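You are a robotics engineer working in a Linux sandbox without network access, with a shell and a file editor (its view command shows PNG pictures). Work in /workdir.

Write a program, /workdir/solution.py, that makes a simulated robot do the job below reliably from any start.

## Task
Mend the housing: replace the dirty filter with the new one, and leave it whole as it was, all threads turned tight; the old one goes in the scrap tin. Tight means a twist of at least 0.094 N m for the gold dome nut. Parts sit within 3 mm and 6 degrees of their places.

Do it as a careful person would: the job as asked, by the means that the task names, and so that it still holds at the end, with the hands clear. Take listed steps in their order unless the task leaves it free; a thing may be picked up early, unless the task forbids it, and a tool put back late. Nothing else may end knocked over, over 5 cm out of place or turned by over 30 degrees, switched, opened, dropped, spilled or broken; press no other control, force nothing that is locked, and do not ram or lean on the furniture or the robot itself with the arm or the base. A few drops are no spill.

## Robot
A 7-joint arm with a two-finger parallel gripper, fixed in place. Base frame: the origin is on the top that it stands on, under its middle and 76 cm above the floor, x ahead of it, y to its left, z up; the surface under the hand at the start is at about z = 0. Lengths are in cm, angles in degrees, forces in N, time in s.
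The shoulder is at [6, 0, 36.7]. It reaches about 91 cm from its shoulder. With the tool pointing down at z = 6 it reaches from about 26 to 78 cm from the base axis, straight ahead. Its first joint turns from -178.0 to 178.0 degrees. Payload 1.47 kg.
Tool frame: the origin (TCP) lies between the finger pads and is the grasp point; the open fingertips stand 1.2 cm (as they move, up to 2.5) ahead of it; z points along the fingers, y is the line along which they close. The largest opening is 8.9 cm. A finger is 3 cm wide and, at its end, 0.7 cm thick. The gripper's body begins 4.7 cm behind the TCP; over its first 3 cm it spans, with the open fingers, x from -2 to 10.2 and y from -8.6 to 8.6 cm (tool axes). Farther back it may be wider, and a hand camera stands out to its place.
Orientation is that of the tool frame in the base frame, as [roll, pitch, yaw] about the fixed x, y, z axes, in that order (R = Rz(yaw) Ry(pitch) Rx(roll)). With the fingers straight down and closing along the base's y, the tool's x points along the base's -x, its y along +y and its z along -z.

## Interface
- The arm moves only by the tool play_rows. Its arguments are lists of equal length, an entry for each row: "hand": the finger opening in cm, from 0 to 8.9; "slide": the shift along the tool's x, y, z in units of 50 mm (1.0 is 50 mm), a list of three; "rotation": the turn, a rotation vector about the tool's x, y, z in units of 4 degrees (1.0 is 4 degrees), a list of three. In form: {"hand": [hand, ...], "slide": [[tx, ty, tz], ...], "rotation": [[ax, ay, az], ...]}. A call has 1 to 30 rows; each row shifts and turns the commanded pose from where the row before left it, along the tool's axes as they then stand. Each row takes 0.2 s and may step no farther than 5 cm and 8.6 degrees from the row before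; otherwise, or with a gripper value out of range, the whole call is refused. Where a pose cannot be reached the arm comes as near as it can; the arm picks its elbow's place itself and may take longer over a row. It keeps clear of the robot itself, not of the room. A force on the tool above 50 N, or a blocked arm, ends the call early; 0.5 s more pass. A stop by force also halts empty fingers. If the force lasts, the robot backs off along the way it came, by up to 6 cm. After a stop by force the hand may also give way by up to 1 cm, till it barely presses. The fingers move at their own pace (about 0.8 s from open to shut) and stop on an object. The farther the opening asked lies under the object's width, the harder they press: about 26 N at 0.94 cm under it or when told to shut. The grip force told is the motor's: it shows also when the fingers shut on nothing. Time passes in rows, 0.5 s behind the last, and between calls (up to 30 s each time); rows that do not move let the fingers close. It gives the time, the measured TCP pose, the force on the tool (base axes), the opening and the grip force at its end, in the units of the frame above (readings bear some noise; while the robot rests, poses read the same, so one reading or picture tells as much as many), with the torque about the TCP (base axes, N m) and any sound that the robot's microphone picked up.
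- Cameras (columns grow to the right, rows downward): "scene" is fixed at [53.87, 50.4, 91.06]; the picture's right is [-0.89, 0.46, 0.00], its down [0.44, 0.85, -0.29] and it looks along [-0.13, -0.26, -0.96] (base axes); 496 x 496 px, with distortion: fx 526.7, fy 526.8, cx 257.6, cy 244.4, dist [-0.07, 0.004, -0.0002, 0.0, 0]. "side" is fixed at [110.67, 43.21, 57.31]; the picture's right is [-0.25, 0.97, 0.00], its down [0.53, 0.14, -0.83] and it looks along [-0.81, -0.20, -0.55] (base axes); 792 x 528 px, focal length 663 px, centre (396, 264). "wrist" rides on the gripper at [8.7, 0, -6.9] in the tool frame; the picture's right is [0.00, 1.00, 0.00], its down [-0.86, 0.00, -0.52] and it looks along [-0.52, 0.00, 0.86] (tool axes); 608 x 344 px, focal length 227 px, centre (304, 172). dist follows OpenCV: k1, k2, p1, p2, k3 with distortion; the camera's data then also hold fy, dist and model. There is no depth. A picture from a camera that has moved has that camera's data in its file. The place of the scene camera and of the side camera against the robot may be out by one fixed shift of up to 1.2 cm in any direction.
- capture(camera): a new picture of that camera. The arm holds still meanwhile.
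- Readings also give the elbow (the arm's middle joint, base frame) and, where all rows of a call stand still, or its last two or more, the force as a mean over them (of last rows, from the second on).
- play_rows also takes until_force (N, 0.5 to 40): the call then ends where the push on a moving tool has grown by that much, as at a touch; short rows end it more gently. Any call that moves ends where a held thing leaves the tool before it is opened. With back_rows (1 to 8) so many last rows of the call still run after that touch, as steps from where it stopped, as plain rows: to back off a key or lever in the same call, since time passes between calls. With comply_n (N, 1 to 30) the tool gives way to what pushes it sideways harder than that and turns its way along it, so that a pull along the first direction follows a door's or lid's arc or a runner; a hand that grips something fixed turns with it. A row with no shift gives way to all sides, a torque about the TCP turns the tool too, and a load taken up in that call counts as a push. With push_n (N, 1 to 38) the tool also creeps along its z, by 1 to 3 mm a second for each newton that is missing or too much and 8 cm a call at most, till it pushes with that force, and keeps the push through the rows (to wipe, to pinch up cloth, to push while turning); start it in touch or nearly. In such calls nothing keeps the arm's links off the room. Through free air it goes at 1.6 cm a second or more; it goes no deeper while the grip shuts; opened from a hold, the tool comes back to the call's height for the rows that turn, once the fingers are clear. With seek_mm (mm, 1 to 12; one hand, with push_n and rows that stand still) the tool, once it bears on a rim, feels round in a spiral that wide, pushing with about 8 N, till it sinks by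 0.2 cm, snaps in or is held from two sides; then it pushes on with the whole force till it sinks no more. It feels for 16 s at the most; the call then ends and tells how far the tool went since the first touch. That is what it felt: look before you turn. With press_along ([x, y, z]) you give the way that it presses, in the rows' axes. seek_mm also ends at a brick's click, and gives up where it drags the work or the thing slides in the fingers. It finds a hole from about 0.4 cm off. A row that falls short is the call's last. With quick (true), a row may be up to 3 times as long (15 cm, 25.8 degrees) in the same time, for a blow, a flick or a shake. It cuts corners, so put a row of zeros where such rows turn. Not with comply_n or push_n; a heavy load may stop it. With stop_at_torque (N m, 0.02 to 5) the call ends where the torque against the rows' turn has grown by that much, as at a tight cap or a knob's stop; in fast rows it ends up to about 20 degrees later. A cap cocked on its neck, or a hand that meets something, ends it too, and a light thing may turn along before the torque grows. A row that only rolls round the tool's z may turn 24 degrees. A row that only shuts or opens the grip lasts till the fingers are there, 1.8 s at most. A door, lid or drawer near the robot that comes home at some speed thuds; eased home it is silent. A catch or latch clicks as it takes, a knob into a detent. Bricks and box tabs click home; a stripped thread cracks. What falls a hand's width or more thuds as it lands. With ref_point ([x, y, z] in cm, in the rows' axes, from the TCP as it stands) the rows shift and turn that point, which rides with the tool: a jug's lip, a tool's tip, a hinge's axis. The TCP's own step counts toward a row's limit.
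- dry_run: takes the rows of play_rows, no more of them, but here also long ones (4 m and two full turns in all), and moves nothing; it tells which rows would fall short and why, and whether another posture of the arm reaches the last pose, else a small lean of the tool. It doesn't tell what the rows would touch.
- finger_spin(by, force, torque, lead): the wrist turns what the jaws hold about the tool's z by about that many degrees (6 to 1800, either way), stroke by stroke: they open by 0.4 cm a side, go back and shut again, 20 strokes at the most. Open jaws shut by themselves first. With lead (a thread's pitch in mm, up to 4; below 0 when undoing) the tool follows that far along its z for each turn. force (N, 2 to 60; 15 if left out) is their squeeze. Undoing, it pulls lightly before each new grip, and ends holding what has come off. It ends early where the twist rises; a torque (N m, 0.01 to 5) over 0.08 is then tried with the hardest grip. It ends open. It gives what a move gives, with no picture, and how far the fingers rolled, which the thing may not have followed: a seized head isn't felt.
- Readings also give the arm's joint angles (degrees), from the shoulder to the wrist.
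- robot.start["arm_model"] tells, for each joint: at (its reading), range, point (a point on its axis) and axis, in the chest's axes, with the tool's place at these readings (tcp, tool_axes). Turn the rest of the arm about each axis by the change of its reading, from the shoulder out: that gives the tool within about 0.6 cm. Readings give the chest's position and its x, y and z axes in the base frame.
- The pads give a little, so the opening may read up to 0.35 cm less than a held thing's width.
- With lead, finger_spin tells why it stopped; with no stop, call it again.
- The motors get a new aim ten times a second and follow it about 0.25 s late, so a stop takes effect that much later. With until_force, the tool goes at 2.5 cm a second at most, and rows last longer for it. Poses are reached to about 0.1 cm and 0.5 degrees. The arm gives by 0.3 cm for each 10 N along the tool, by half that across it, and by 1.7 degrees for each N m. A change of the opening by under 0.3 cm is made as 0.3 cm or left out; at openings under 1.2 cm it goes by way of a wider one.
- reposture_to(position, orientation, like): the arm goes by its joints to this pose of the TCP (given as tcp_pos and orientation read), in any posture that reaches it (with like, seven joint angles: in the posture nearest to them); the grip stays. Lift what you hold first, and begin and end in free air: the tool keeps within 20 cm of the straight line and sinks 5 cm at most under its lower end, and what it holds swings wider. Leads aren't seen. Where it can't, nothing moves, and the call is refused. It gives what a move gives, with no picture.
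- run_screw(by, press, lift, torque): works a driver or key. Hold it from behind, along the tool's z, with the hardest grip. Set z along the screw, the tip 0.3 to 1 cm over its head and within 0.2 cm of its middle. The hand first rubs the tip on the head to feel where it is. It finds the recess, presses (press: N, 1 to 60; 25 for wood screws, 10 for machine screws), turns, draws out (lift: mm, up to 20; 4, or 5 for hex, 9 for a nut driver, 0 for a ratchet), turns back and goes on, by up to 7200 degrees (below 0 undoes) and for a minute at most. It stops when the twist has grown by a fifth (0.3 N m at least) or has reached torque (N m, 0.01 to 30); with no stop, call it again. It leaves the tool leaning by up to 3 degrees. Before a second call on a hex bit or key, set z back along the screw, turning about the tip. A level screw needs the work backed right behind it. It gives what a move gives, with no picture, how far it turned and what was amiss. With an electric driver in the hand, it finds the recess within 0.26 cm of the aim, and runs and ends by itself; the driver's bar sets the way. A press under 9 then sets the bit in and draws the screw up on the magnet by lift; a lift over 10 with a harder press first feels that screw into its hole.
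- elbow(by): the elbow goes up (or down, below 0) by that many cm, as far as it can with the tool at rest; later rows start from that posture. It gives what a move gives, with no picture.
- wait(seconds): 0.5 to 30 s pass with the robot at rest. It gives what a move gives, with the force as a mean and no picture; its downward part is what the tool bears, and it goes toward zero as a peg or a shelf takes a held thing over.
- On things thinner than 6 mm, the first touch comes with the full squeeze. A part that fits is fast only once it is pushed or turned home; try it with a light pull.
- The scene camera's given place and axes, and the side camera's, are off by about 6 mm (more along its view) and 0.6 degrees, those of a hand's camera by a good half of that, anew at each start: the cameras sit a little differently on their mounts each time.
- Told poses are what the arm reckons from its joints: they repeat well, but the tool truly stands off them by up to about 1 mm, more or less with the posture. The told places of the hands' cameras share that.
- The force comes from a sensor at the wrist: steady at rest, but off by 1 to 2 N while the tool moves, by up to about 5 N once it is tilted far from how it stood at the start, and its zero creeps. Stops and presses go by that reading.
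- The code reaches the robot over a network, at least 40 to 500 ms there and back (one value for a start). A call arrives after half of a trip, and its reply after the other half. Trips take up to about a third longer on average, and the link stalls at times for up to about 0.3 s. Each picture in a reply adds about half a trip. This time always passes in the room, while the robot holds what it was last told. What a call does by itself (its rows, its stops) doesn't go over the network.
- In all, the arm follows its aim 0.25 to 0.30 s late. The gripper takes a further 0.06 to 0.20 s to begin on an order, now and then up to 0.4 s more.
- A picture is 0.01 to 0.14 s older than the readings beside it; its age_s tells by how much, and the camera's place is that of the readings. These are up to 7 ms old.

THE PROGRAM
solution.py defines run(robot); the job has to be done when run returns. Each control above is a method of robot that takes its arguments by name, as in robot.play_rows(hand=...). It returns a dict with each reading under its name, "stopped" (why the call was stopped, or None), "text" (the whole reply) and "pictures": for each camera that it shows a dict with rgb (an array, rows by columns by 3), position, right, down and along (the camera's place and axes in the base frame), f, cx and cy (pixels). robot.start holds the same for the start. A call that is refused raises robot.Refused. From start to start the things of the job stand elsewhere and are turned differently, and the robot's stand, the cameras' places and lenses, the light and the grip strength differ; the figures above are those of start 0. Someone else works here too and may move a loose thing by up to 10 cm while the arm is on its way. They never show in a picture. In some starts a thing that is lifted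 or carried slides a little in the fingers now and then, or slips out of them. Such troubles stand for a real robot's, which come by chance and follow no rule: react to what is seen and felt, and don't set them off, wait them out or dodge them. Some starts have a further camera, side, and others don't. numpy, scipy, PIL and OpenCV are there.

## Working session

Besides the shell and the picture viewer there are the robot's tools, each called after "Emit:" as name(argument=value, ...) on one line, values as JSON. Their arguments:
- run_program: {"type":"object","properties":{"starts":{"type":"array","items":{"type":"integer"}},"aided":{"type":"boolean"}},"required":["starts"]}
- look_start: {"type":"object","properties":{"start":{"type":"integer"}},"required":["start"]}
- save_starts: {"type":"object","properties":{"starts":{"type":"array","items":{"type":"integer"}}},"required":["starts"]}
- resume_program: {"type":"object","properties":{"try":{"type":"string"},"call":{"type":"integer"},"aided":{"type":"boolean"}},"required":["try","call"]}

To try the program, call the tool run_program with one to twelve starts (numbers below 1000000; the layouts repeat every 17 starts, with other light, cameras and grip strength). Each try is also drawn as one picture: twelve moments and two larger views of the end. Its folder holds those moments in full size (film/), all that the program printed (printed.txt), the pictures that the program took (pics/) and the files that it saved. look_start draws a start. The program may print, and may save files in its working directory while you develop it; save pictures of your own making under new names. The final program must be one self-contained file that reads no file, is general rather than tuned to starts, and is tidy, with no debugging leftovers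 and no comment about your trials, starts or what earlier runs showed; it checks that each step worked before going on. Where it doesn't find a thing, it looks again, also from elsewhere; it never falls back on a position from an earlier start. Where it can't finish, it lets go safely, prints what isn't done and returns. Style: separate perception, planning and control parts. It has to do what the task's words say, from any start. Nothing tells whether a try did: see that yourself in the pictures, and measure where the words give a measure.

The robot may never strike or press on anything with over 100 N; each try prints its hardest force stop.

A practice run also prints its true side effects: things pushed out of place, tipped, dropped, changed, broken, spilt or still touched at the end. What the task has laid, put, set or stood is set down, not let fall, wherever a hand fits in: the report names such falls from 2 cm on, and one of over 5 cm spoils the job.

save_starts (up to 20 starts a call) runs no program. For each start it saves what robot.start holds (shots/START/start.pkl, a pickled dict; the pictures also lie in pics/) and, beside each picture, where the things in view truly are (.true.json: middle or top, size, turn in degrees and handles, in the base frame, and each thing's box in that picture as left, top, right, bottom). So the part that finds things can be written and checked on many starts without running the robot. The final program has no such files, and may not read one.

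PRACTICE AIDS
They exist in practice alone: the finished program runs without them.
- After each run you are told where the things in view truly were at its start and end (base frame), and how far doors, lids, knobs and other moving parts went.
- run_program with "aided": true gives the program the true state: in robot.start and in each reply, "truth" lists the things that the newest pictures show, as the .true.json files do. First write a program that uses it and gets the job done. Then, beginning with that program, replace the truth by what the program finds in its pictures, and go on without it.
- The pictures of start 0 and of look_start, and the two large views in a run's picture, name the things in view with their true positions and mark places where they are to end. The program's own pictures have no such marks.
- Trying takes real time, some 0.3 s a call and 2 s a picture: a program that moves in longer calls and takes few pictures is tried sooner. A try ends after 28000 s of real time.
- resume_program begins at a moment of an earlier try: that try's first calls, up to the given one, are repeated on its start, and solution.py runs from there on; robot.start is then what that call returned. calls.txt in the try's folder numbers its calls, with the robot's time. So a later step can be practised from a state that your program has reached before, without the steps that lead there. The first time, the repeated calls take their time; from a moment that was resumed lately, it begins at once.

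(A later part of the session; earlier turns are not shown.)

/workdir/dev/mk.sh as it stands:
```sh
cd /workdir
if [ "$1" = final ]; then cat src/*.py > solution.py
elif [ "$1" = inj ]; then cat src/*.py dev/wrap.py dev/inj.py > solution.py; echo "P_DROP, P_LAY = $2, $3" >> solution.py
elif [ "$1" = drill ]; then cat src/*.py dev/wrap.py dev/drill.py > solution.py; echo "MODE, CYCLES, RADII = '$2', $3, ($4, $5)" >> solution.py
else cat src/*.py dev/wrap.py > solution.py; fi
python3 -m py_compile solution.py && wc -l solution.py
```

Emit:
run_program(starts=[182,183,184,185,186,187,188,189,190,191,192,193], aided=true)

```text
start 182: the program ran to its end; ended at 1028 s after 496 calls; force stops 0; side effects: none; picture: runs/037_start182/film.png
truly, at the start (base frame, cm): new filter middle [35.0, 31.8, 3.2], turned 7.0 degrees; filter housing cap middle [51.2, 29.0, 6.6], turned 180.0 degrees; gold dome nut middle [54.8, 29.0, 8.2], turned 180.0 degrees; gold dome nut middle [47.6, 29.0, 8.2], turned 180.0 degrees; scrap top [74.3, 34.0, 1.6], turned 180.0 degrees; filter leaflet middle [52.8, 6.8, 13.3], turned 179.0 degrees; filter parts board middle [54.0, 30.0, 0.7], turned 180.0 degrees; engine side cover middle [57.4, 29.0, 4.9], turned 180.0 degrees; main bearing ring middle [57.6, -18.2, 12.6], turned to 0.0 degrees (shut 0.0, open 360.0); connecting rod middle [53.9, -19.1, 9.1], turned to 0.0 degrees (shut 0.0, open 360.0); crankshaft middle [57.6, -18.2, 12.3], turned 180.0 degrees
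truly, at the end (base frame, cm): new filter middle [51.1, 29.1, 5.0], turned -45.0 degrees; filter housing cap middle [51.1, 29.1, 6.6], turned 180.0 degrees; gold dome nut middle [54.7, 29.1, 8.2], turned 39.0 degrees; gold dome nut middle [47.5, 29.1, 8.2], turned -17.0 degrees; dirty filter middle [72.6, 33.4, 3.6], turned -177.0 degrees; scrap top [74.4, 34.0, 1.6], turned 180.0 degrees; engine side cover middle [57.3, 29.0, 4.9], turned 180.0 degrees; filter parts board middle [54.1, 30.0, 0.7], turned 180.0 degrees; filter leaflet middle [52.8, 6.8, 13.3], turned 179.0 degrees; scrap tin middle [74.4, 34.0, 2.7], turned 180.0 degrees
truly, parts that move: main bearing ring turns from 0 (shut) to 360 (open) degrees: 0 at the start, 0 to 0 on the way, 0 at the end; connecting rod turns from 0 (shut) to 360 (open) degrees: 0 at the start, 0 to 0 on the way, 0 at the end
The nut is tightened with 0.175 N m.
Beginning again, as the nut has shifted in the fingers.
The nut is tightened with 0.198 N m.
Done: the new filter is in, the nuts are tight and the dirty filter is in the tin.

start 183: the program ran to its end; ended at 1029 s after 550 calls; force stops 0; side effects: none; picture: runs/037_start183/film.png
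truly, at the start (base frame, cm): new filter middle [30.3, 12.0, 3.2], turned -94.0 degrees; filter housing cap middle [41.2, 19.0, 6.6], turned 180.0 degrees; gold dome nut middle [44.8, 19.0, 8.2], turned 180.0 degrees; gold dome nut middle [37.6, 19.0, 8.2], turned 180.0 degrees; scrap top [64.3, 24.0, 1.6], turned 180.0 degrees
truly, at the end (base frame, cm): new filter middle [40.9, 19.2, 5.0], turned -117.0 degrees; filter housing cap middle [41.0, 19.2, 6.6], turned 179.0 degrees; gold dome nut middle [44.6, 19.1, 8.2], turned 33.0 degrees; gold dome nut middle [37.4, 19.2, 8.2], turned -139.0 degrees; dirty filter middle [63.9, 24.2, 3.6], turned 180.0 degrees; scrap top [64.3, 24.0, 1.6], turned 180.0 degrees; engine side cover middle [47.2, 19.1, 4.9], turned 179.0 degrees; filter parts board middle [44.0, 20.0, 0.7], turned 180.0 degrees; filter leaflet middle [44.2, -3.6, 13.3], turned -179.0 degrees; scrap tin middle [64.3, 24.0, 2.7], turned 180.0 degrees
Beginning again, as the nut slipped out of the fingers.
Beginning again, as the cap slipped out of the fingers.
The nut is tightened with 0.180 N m.
Beginning again, as the nut is not where it was.
The nut is tightened with 0.185 N m.
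Done: the new filter is in, the nuts are tight and the dirty filter is in the tin.

start 184: the program ran to its end; ended at 948 s after 462 calls; force stops 0; side effects: none; picture: runs/037_start184/film.png
truly, at the start (base frame, cm): new filter middle [32.1, 13.4, 3.2], turned -35.0 degrees; filter housing cap middle [41.2, 19.0, 6.6], turned 180.0 degrees; gold dome nut middle [44.8, 19.0, 8.2], turned 180.0 degrees; gold dome nut middle [37.6, 19.0, 8.2], turned 180.0 degrees; scrap top [64.3, 24.0, 1.6], turned 180.0 degrees; filter leaflet middle [39.5, -3.5, 13.3], turned -179.0 degrees; main bearing ring middle [47.6, -28.2, 12.6], turned to 0.0 degrees (shut 0.0, open 360.0); crankshaft middle [47.6, -28.2, 12.3], turned 180.0 degrees; connecting rod middle [43.9, -29.1, 9.1], turned to 0.0 degrees (shut 0.0, open 360.0); flywheel rotor middle [47.6, -28.2, 2.6], turned 180.0 degrees; engine side cover middle [47.4, 19.0, 4.9], turned 180.0 degrees; cylinder head middle [64.3, -26.7, 4.6], turned 177.0 degrees; filter parts board middle [44.0, 20.0, 0.7], turned 180.0 degrees
truly, at the end (base frame, cm): new filter middle [41.0, 19.2, 5.0], turned -64.0 degrees; filter housing cap middle [41.1, 19.1, 6.6], turned 180.0 degrees; gold dome nut middle [44.7, 19.1, 8.2], turned 153.0 degrees; gold dome nut middle [37.5, 19.1, 8.2], turned 38.0 degrees; dirty filter middle [64.0, 24.0, 3.6], turned 180.0 degrees; scrap top [64.4, 24.0, 1.6], turned 180.0 degrees; engine side cover middle [47.3, 19.0, 4.9], turned 180.0 degrees; filter parts board middle [44.1, 20.0, 0.7], turned 180.0 degrees; filter leaflet middle [39.5, -3.5, 13.3], turned -179.0 degrees; scrap tin middle [64.4, 24.0, 2.7], turned 180.0 degrees
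truly, parts that move: main bearing ring turns from 0 (shut) to 360 (open) degrees: 0 at the start, 0 to 0 on the way, 0 at the end; connecting rod turns from 0 (shut) to 360 (open) degrees: 0 at the start, 0 to 0 on the way, 0 at the end
The nut is tightened with 0.172 N m.
The nut is tightened with 0.178 N m.
Done: the new filter is in, the nuts are tight and the dirty filter is in the tin.

start 185: the program ran to its end; ended at 852 s after 485 calls; force stops 0; side effects: none; picture: runs/037_start185/film.png
truly, at the start (base frame, cm): new filter middle [29.6, 17.2, 3.2], turned 37.0 degrees; filter housing cap middle [41.2, 19.0, 6.6], turned 180.0 degrees; gold dome nut middle [44.8, 19.0, 8.2], turned 180.0 degrees; gold dome nut middle [37.6, 19.0, 8.2], turned 180.0 degrees; scrap top [64.3, 24.0, 1.6], turned 180.0 degrees; engine side cover middle [47.4, 19.0, 4.9], turned 180.0 degrees; filter parts board middle [44.0, 20.0, 0.7], turned 180.0 degrees; filter leaflet middle [45.1, -3.4, 13.3], turned 179.0 degrees; scrap tin middle [64.3, 24.0, 2.7], turned 180.0 degrees
truly, at the end (base frame, cm): new filter middle [41.3, 19.2, 5.0], turned -2.0 degrees; filter housing cap middle [41.3, 19.2, 6.6], turned 179.0 degrees; gold dome nut middle [44.8, 19.1, 8.2], turned 35.0 degrees; gold dome nut middle [37.6, 19.2, 8.2], turned 102.0 degrees; dirty filter middle [64.1, 24.0, 3.6], turned 174.0 degrees; scrap top [64.4, 24.0, 1.6], turned 180.0 degrees; engine side cover middle [47.5, 19.1, 4.9], turned 180.0 degrees; filter parts board middle [44.1, 20.0, 0.7], turned 180.0 degrees; filter leaflet middle [45.1, -3.4, 13.3], turned 179.0 degrees; scrap tin middle [64.4, 24.0, 2.7], turned 180.0 degrees
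truly, parts that move: main bearing ring turns from 0 (shut) to 360 (open) degrees: 0 at the start, 0 to 0 on the way, 0 at the end
The nut is tightened with 0.138 N m.
The nut is tightened with 0.143 N m.
Done: the new filter is in, the nuts are tight and the dirty filter is in the tin.

start 186: the program ran to its end; ended at 901 s after 465 calls; force stops 0; side effects: none; picture: runs/037_start186/film.png
truly, at the start (base frame, cm): new filter middle [27.9, 22.5, 3.2], turned 45.0 degrees; filter housing cap middle [41.2, 19.0, 6.6], turned 180.0 degrees; gold dome nut middle [44.8, 19.0, 8.2], turned 180.0 degrees; gold dome nut middle [37.6, 19.0, 8.2], turned 180.0 degrees; scrap top [64.3, 24.0, 1.6], turned 180.0 degrees; filter parts board middle [44.0, 20.0, 0.7], turned 180.0 degrees; engine side cover middle [47.4, 19.0, 4.9], turned 180.0 degrees
truly, at the end (base frame, cm): new filter middle [41.3, 18.6, 5.0], turned 7.0 degrees; filter housing cap middle [41.3, 18.7, 6.6], turned -178.0 degrees; gold dome nut middle [45.0, 18.7, 8.2], turned 35.0 degrees; gold dome nut middle [37.8, 18.6, 8.2], turned 18.0 degrees; dirty filter middle [64.0, 24.0, 3.6], turned -179.0 degrees; scrap top [64.5, 24.0, 1.6], turned 180.0 degrees; engine side cover middle [47.6, 18.8, 4.9], turned -179.0 degrees; filter parts board middle [44.2, 20.0, 0.7], turned 180.0 degrees; filter leaflet middle [44.0, -4.0, 13.3], turned 180.0 degrees; scrap tin middle [64.5, 24.0, 2.7], turned 180.0 degrees
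The nut is tightened with 0.178 N m.
The nut is tightened with 0.187 N m.
Done: the new filter is in, the nuts are tight and the dirty filter is in the tin.

start 187: the program ran to its end; ended at 950 s after 470 calls; force stops 0; side effects: none; picture: runs/037_start187/film.png
truly, at the start (base frame, cm): new filter middle [28.4, 26.1, 3.2], turned -165.0 degrees; filter housing cap middle [41.2, 19.0, 6.6], turned 180.0 degrees; gold dome nut middle [44.8, 19.0, 8.2], turned 180.0 degrees; gold dome nut middle [37.6, 19.0, 8.2], turned 180.0 degrees; scrap top [64.3, 24.0, 1.6], turned 180.0 degrees; filter leaflet middle [44.0, -4.0, 13.3], turned 180.0 degrees; engine side cover middle [47.4, 19.0, 4.9], turned 180.0 degrees; filter parts board middle [44.0, 20.0, 0.7], turned 180.0 degrees; scrap tin middle [64.3, 24.0, 2.7], turned 180.0 degrees; crankshaft middle [47.6, -28.2, 12.3], turned 180.0 degrees
truly, at the end (base frame, cm): new filter middle [41.2, 19.4, 5.0], turned 139.0 degrees; filter housing cap middle [41.2, 19.4, 6.6], turned 179.0 degrees; gold dome nut middle [44.7, 19.3, 8.2], turned 157.0 degrees; gold dome nut middle [37.5, 19.4, 8.2], turned 102.0 degrees; dirty filter middle [63.9, 24.0, 3.6], turned 179.0 degrees; scrap top [64.4, 24.0, 1.6], turned 180.0 degrees; engine side cover middle [47.4, 19.3, 4.9], turned 179.0 degrees; filter parts board middle [44.1, 20.0, 0.7], turned 180.0 degrees; filter leaflet middle [44.0, -4.0, 13.3], turned 180.0 degrees; scrap tin middle [64.4, 24.0, 2.7], turned 180.0 degrees
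The nut is tightened with 0.178 N m.
The nut is tightened with 0.175 N m.
Done: the new filter is in, the nuts are tight and the dirty filter is in the tin.

start 188: the program ran to its end; ended at 894 s after 475 calls; force stops 0; side effects: none; picture: runs/037_start188/film.png
truly, at the start (base frame, cm): new filter middle [28.2, 21.6, 3.2], turned -158.0 degrees; filter housing cap middle [41.2, 19.0, 6.6], turned 180.0 degrees; gold dome nut middle [44.8, 19.0, 8.2], turned 180.0 degrees; gold dome nut middle [37.6, 19.0, 8.2], turned 180.0 degrees; scrap top [64.3, 24.0, 1.6], turned 180.0 degrees; filter parts board middle [44.0, 20.0, 0.7], turned 180.0 degrees; engine side cover middle [47.4, 19.0, 4.9], turned 180.0 degrees
truly, at the end (base frame, cm): new filter middle [40.9, 19.3, 5.0], turned 155.0 degrees; filter housing cap middle [41.0, 19.3, 6.6], turned 178.0 degrees; gold dome nut middle [44.5, 19.2, 8.2], turned 154.0 degrees; gold dome nut middle [37.3, 19.3, 8.2], turned 39.0 degrees; dirty filter middle [64.1, 24.2, 3.6], turned -178.0 degrees; scrap top [64.4, 24.0, 1.6], turned 180.0 degrees; engine side cover middle [47.2, 19.1, 4.9], turned 179.0 degrees; filter parts board middle [44.1, 20.0, 0.7], turned 180.0 degrees; filter leaflet middle [44.0, -4.0, 13.3], turned 180.0 degrees; scrap tin middle [64.4, 24.0, 2.7], turned 180.0 degrees
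Beginning again, as the dirty filter slipped out of the fingers.
The nut is tightened with 0.175 N m.
The nut is tightened with 0.192 N m.
Done: the new filter is in, the nuts are tight and the dirty filter is in the tin.

start 189: the program ran to its end; ended at 870 s after 491 calls; force stops 0; side effects: none; picture: runs/037_start189/film.png
truly, at the start (base frame, cm): new filter middle [30.3, 24.8, 3.2], turned -52.0 degrees; filter housing cap middle [41.2, 19.0, 6.6], turned 180.0 degrees; gold dome nut middle [44.8, 19.0, 8.2], turned 180.0 degrees; gold dome nut middle [37.6, 19.0, 8.2], turned 180.0 degrees; scrap top [64.3, 24.0, 1.6], turned 180.0 degrees; filter leaflet middle [44.7, -3.4, 13.3], turned 179.0 degrees; main bearing ring middle [47.6, -28.2, 12.6], turned to 0.0 degrees (shut 0.0, open 360.0); crankshaft middle [47.6, -28.2, 12.3], turned 180.0 degrees; connecting rod middle [43.9, -29.1, 9.1], turned to 0.0 degrees (shut 0.0, open 360.0); flywheel rotor middle [47.6, -28.2, 2.6], turned 180.0 degrees; engine side cover middle [47.4, 19.0, 4.9], turned 180.0 degrees; cylinder head middle [64.3, -26.7, 4.6], turned 177.0 degrees; filter parts board middle [44.0, 20.0, 0.7], turned 180.0 degrees; clutch bolt middle [41.4, -38.1, 4.4], turned -170.0 degrees; clutch bolt middle [37.8, -38.7, 4.4], turned -170.0 degrees; crumpled paper wrapper middle [56.3, -35.1, 1.2], its own corners [[59.1, -33.4, 1.6], [53.5, -33.1, 0.6], [53.5, -36.6, 0.9], [58.7, -37.0, 2.2]], 66% lying open
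truly, at the end (base frame, cm): new filter middle [41.4, 18.9, 5.0], turned -100.0 degrees; filter housing cap middle [41.4, 18.8, 6.6], turned -179.0 degrees; gold dome nut middle [45.0, 18.9, 8.2], turned 35.0 degrees; gold dome nut middle [37.8, 18.8, 8.2], turned -20.0 degrees; dirty filter middle [63.9, 24.0, 3.6], turned -180.0 degrees; scrap top [64.5, 24.0, 1.6], turned 180.0 degrees; engine side cover middle [47.7, 18.9, 4.9], turned -180.0 degrees; filter parts board middle [44.2, 20.0, 0.7], turned 180.0 degrees; filter leaflet middle [44.7, -3.4, 13.3], turned 179.0 degrees; scrap tin middle [64.5, 24.0, 2.7], turned 180.0 degrees
truly, parts that move: main bearing ring turns from 0 (shut) to 360 (open) degrees: 0 at the start, 0 to 0 on the way, 0 at the end; connecting rod turns from 0 (shut) to 360 (open) degrees: 0 at the start, 0 to 0 on the way, 0 at the end
The nut is tightened with 0.183 N m.
Beginning again, as the nut is not where it was.
The nut is tightened with 0.177 N m.
Done: the new filter is in, the nuts are tight and the dirty filter is in the tin.

start 190: the program ran to its end; ended at 882 s after 461 calls; force stops 0; side effects: none; picture: runs/037_start190/film.png
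truly, at the start (base frame, cm): new filter middle [24.6, 17.7, 3.2], turned 47.0 degrees; filter housing cap middle [41.2, 19.0, 6.6], turned 180.0 degrees; gold dome nut middle [44.8, 19.0, 8.2], turned 180.0 degrees; gold dome nut middle [37.6, 19.0, 8.2], turned 180.0 degrees; scrap top [64.3, 24.0, 1.6], turned 180.0 degrees; main bearing ring middle [47.6, -28.2, 12.6], turned to 0.0 degrees (shut 0.0, open 360.0); crankshaft middle [47.6, -28.2, 12.3], turned 180.0 degrees; connecting rod middle [43.9, -29.1, 9.1], turned to 0.0 degrees (shut 0.0, open 360.0); filter leaflet middle [44.0, -4.0, 13.3], turned 180.0 degrees; flywheel rotor middle [47.6, -28.2, 2.6], turned 180.0 degrees; clutch bolt middle [41.4, -38.1, 4.4], turned -170.0 degrees; clutch bolt middle [37.8, -38.7, 4.4], turned -170.0 degrees; worn clutch spring middle [41.4, -38.1, 2.9], turned -170.0 degrees; lifter bearing ring middle [39.9, -40.2, 4.7], turned to 0.0 degrees (shut 0.0, open 360.0); clutch lifter plate middle [39.8, -40.2, 4.7], turned -170.0 degrees; cylinder head middle [64.3, -26.7, 4.6], turned 177.0 degrees
truly, at the end (base frame, cm): new filter middle [41.0, 19.2, 5.0], turned 3.0 degrees; filter housing cap middle [41.1, 19.1, 6.6], turned 178.0 degrees; gold dome nut middle [44.7, 19.1, 8.2], turned 154.0 degrees; gold dome nut middle [37.5, 19.2, 8.2], turned -21.0 degrees; dirty filter middle [63.9, 24.1, 3.6], turned 180.0 degrees; scrap top [64.4, 24.0, 1.6], turned 180.0 degrees; engine side cover middle [47.3, 19.1, 4.9], turned 180.0 degrees; filter parts board middle [44.1, 20.0, 0.7], turned 180.0 degrees; filter leaflet middle [44.0, -4.0, 13.3], turned 180.0 degrees; scrap tin middle [64.4, 24.0, 2.7], turned 180.0 degrees
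truly, parts that move: main bearing ring turns from 0 (shut) to 360 (open) degrees: 0 at the start, 0 to 0 on the way, 0 at the end; connecting rod turns from 0 (shut) to 360 (open) degrees: 0 at the start, 0 to 0 on the way, 0 at the end; lifter bearing ring turns from 0 (shut) to 360 (open) degrees: 0 at the start, 0 to 0 on the way, 0 at the end
The nut is tightened with 0.180 N m.
The nut is tightened with 0.173 N m.
Done: the new filter is in, the nuts are tight and the dirty filter is in the tin.

start 191: the program ran to its end; ended at 880 s after 514 calls; force stops 0; side effects: none; picture: runs/037_start191/film.png
truly, at the start (base frame, cm): new filter middle [33.0, 25.4, 3.2], turned -91.0 degrees; filter housing cap middle [41.2, 19.0, 6.6], turned 180.0 degrees; gold dome nut middle [44.8, 19.0, 8.2], turned 180.0 degrees; gold dome nut middle [37.6, 19.0, 8.2], turned 180.0 degrees; scrap top [64.3, 24.0, 1.6], turned 180.0 degrees; filter leaflet middle [44.0, -4.0, 13.3], turned 180.0 degrees; engine side cover middle [47.4, 19.0, 4.9], turned 180.0 degrees; filter parts board middle [44.0, 20.0, 0.7], turned 180.0 degrees; main bearing ring middle [47.6, -28.2, 12.6], turned to 0.0 degrees (shut 0.0, open 360.0); crankshaft middle [47.6, -28.2, 12.3], turned 180.0 degrees; scrap tin middle [64.3, 24.0, 2.7], turned 180.0 degrees; cylinder head middle [64.3, -26.7, 4.6], turned 177.0 degrees
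truly, at the end (base frame, cm): new filter middle [40.8, 19.1, 5.0], turned -139.0 degrees; filter housing cap middle [40.8, 19.1, 6.6], turned -180.0 degrees; gold dome nut middle [44.5, 19.1, 8.2], turned 34.0 degrees; gold dome nut middle [37.3, 19.1, 8.2], turned 39.0 degrees; dirty filter middle [64.2, 24.1, 3.6], turned 180.0 degrees; scrap top [64.4, 24.0, 1.6], turned 180.0 degrees; engine side cover middle [47.1, 19.0, 4.9], turned 180.0 degrees; filter parts board middle [44.1, 20.0, 0.7], turned 180.0 degrees; filter leaflet middle [44.0, -4.0, 13.3], turned 180.0 degrees; scrap tin middle [64.4, 24.0, 2.7], turned 180.0 degrees
truly, parts that move: main bearing ring turns from 0 (shut) to 360 (open) degrees: 0 at the start, 0 to 0 on the way, 0 at the end
Beginning again, as the nut is not where it was.
The nut is tightened with 0.175 N m.
The nut is tightened with 0.162 N m.
Done: the new filter is in, the nuts are tight and the dirty filter is in the tin.

start 192: the program ran to its end; ended at 877 s after 491 calls; force stops 0; side effects: none; picture: runs/037_start192/film.png
truly, at the start (base frame, cm): new filter middle [31.2, 11.2, 3.2], turned 100.0 degrees; filter housing cap middle [41.2, 19.0, 6.6], turned 180.0 degrees; gold dome nut middle [44.8, 19.0, 8.2], turned 180.0 degrees; gold dome nut middle [37.6, 19.0, 8.2], turned 180.0 degrees; scrap top [64.3, 24.0, 1.6], turned 180.0 degrees; engine side cover middle [47.4, 19.0, 4.9], turned 180.0 degrees; filter parts board middle [44.0, 20.0, 0.7], turned 180.0 degrees; scrap tin middle [64.3, 24.0, 2.7], turned 180.0 degrees; filter leaflet middle [44.0, -4.0, 13.3], turned 180.0 degrees
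truly, at the end (base frame, cm): new filter middle [40.9, 19.4, 5.0], turned 77.0 degrees; filter housing cap middle [41.0, 19.4, 6.6], turned 178.0 degrees; gold dome nut middle [44.6, 19.3, 8.2], turned 156.0 degrees; gold dome nut middle [37.4, 19.5, 8.2], turned -18.0 degrees; dirty filter middle [63.9, 24.1, 3.6], turned 179.0 degrees; scrap top [64.5, 24.0, 1.6], turned 180.0 degrees; engine side cover middle [47.2, 19.2, 4.9], turned 178.0 degrees; filter parts board middle [44.2, 20.0, 0.7], turned 180.0 degrees; filter leaflet middle [44.0, -4.0, 13.3], turned 180.0 degrees; scrap tin middle [64.5, 24.0, 2.7], turned 180.0 degrees
truly, parts that move: main bearing ring turns from 0 (shut) to 360 (open) degrees: 0 at the start, 0 to 0 on the way, 0 at the end; connecting rod turns from 0 (shut) to 360 (open) degrees: 0 at the start, 0 to 0 on the way, 0 at the end
The nut is tightened with 0.183 N m.
The nut is tightened with 0.153 N m.
Done: the new filter is in, the nuts are tight and the dirty filter is in the tin.

start 193: the program ran to its end; ended at 925 s after 463 calls; force stops 0; side effects: none; picture: runs/037_start193/film.png
truly, at the start (base frame, cm): new filter middle [24.2, 18.9, 3.2], turned -135.0 degrees; filter housing cap middle [41.2, 19.0, 6.6], turned 180.0 degrees; gold dome nut middle [44.8, 19.0, 8.2], turned 180.0 degrees; gold dome nut middle [37.6, 19.0, 8.2], turned 180.0 degrees; scrap top [64.3, 24.0, 1.6], turned 180.0 degrees; filter leaflet middle [44.0, -4.0, 13.3], turned 180.0 degrees; engine side cover middle [47.4, 19.0, 4.9], turned 180.0 degrees; filter parts board middle [44.0, 20.0, 0.7], turned 180.0 degrees
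truly, at the end (base frame, cm): new filter middle [41.0, 18.7, 5.0], turned -175.0 degrees; filter housing cap middle [41.1, 18.7, 6.6], turned -179.0 degrees; gold dome nut middle [44.7, 18.7, 8.2], turned 154.0 degrees; gold dome nut middle [37.5, 18.6, 8.2], turned 38.0 degrees; dirty filter middle [64.0, 24.0, 3.6], turned -180.0 degrees; scrap top [64.4, 24.0, 1.6], turned 180.0 degrees; engine side cover middle [47.3, 18.8, 4.9], turned -179.0 degrees; filter parts board middle [44.1, 20.0, 0.7], turned 180.0 degrees; filter leaflet middle [44.0, -4.0, 13.3], turned 180.0 degrees; scrap tin middle [64.4, 24.0, 2.7], turned 180.0 degrees
truly, parts that move: main bearing ring turns from 0 (shut) to 360 (open) degrees: 0 at the start, 0 to 0 on the way, 0 at the end
The nut is tightened with 0.170 N m.
The nut is tightened with 0.173 N m.
Done: the new filter is in, the nuts are tight and the dirty filter is in the tin.
```

```bash
cd /workdir; rm -rf dev/src_037; cp -r src dev/src_037; for s in 183 189 191 182; do echo "== $s"; f=runs/037_start$s/log.txt; n=$(grep -n "recover" $f | awk -F: 'NR==1{print $1;p=$1;next}{if($1-p>120)print $1;p=$1}'); for k in $n; do sed -n "$((k-4)),$((k-1))p" $f | cut -c1-260; echo; done; done
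```

```text
== 183
100 play ke>unscrew>held_by_thread>move_z>move>follow 160.2 [37.67, 19.05, 11.56] [180.0, -0.2, 157.1] F [-0.1, 0.2, -0.5] T 0.0 w 1.27 g27 J [13, 8, 17, 150, -6, 22, -122] 
101 dry every row is in reach
102 play transfer>park>carry>rise>move>follow 163.2 [37.65, 19.04, 11.77] [180.0, -0.2, 157.1] F [0.1, -0.1, -0.6] T 0.0 w 1.27 g28 J [13, 8, 17, 150, -6, 23, -122] 
103 play remove>transfer>park>carry>follow 165.9 [33.01, 17.11, 7.71] [-179.9, -0.1, 144.3] F [-0.1, 0.1, 0.0] T 0.0 w 0.0 g20 J [17, 11, 12, 159, -12, 11, -104] stopped in row 11: the held thing left the tool; the commanded pose is now the measured one

212 play remove>transfer>take>grip>set_fingers 339.4 [41.24, 19.05, 8.25] [179.8, -0.1, 0.3] F [-0.2, -0.1, 0.7] T 0.02 w 5.21 g27 J [23, 18, 4, 143, -5, 19, 32] 
213 play remove>transfer>take>move_z>move>follow 340.7 [41.2, 19.03, 9.05] [179.8, -0.1, 0.3] F [0.0, -0.2, -0.7] T 0.0 w 5.21 g28 J [23, 17, 5, 143, -5, 20, 32] 
214 dry every row is in reach
215 play transfer>park>carry>rise>move>follow 343.3 [41.2, 19.03, 11.53] [179.8, -0.1, 0.3] F [0.0, -0.1, -0.3] T 0.0 w 5.21 g0 J [23, 12, 6, 144, -3, 24, 31] 

440 play transfer>take>come_near>travel>move>follow 820.1 [32.34, 13.65, 13.77] [179.9, 0.0, 15.4] F [-0.2, -0.3, 0.0] T 0.0 w 2.79 g0 J [56, -10, -31, 164, -12, 25, 21] 
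441 play transfer>take>come_near>approach>move>follow 823.1 [32.39, 13.7, 7.94] [179.9, -0.1, 15.4] F [-0.1, 0.3, 0.0] T 0.0 w 2.79 g0 J [61, 9, -28, 163, 22, 10, -4] 
442 PIC 43 fasten>transfer>take>look new [41.0, 19.1, 5.0] y-116 t0 ; cap [41.0, 19.1, 6.6] y179 t0 ; nut [44.6, 19.1, 8.2] y33 t0 ; nut [26.0, 12.6, 2.0] y164 t0 ; cover [47.3, 19.1, 4.9] y180 t0
   fit nut 1 0.05 [32.22 13.22  1.95] y 25.4 t 0.0 from [32.27 13.62  1.95]

== 189
386 play transfer>take>come_near>travel>move>follow 665.9 [27.04, 19.67, 13.63] [179.7, -0.1, 31.1] F [0.5, -0.4, -0.2] T 0.01 w 2.79 g0 J [47, -10, -4, 166, -2, 24, 14] 
387 play transfer>take>come_near>approach>move>follow 668.8 [27.09, 19.67, 7.88] [179.8, -0.2, 31.1] F [0.5, -0.1, -0.1] T 0.0 w 2.79 g0 J [46, 6, -3, 165, 0, 8, 12] 
388 PIC 29 fasten>transfer>take>look new [41.4, 18.9, 5.0] y-100 t0 ; cap [41.3, 18.8, 6.6] y-179 t0 ; nut [45.0, 18.9, 8.2] y35 t0 ; nut [31.6, 27.6, 2.0] y-105 t0 ; cover [47.6, 18.9, 4.9] y-180 t0
   fit nut 1 0.05 [27.21 19.87  1.97] y 34.0 t 0.0 from [27.1  19.86  1.97]

== 191
303 play transfer>take>come_near>travel>move>follow 500.6 [61.13, 13.72, 13.69] [-179.8, 0.1, -0.1] F [-0.1, 0.0, 0.7] T 0.01 w 2.81 g0 J [14, 33, 0, 104, 0, 43, 14] 
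304 play transfer>take>come_near>approach>move>follow 503.5 [61.12, 13.71, 7.89] [-179.8, 0.1, -0.1] F [-0.6, 0.0, 0.5] T 0.01 w 2.81 g0 J [14, 40, 0, 104, 0, 36, 14] 
305 PIC 26 fasten>transfer>take>look new [41.1, 18.9, 5.0] y-138 t0 ; cap [41.1, 18.8, 6.6] y-179 t0 ; nut [66.8, 13.0, 2.0] y-87 t0 ; nut [27.2, 25.4, 2.0] y-60 t0 ; dir [64.2, 24.1, 3.6] y180 t0 ; cover [47.3, 18.9, 4.9] y-179 t0
   fit nut 1 0.08 [60.44 13.66  1.98] y 13.1 t 0.0 from [61.05 13.57  1.98]

== 182
382 PIC 30 ew_on>start_thread>line_up>update_cover>look new [51.2, 29.1, 5.0] y-45 t0 ; cap [51.1, 29.1, 6.6] y180 t0 ; nut [54.8, 29.1, 8.2] y39 t0 ; nut [47.5, 29.2, 9.5] y-60 t2 ; cover [57.4, 29.0, 4.9] y180 t0
   cover (array([51.08, 29.05,  2.58]), 0.09)
   fit nut 1 0.38 [47.43 29.47  9.65] y 89.9 t 0.1 from [47.43 29.09  9.65]
383 dry every row is in reach
```

```bash
cd /workdir && sh dev/mk.sh final && grep -n "truth\|open(\|pickle" solution.py; md5sum solution.py
```

```text
1959 solution.py
8147c3f369dbb72606bd528cfbdb0e24  solution.py
```

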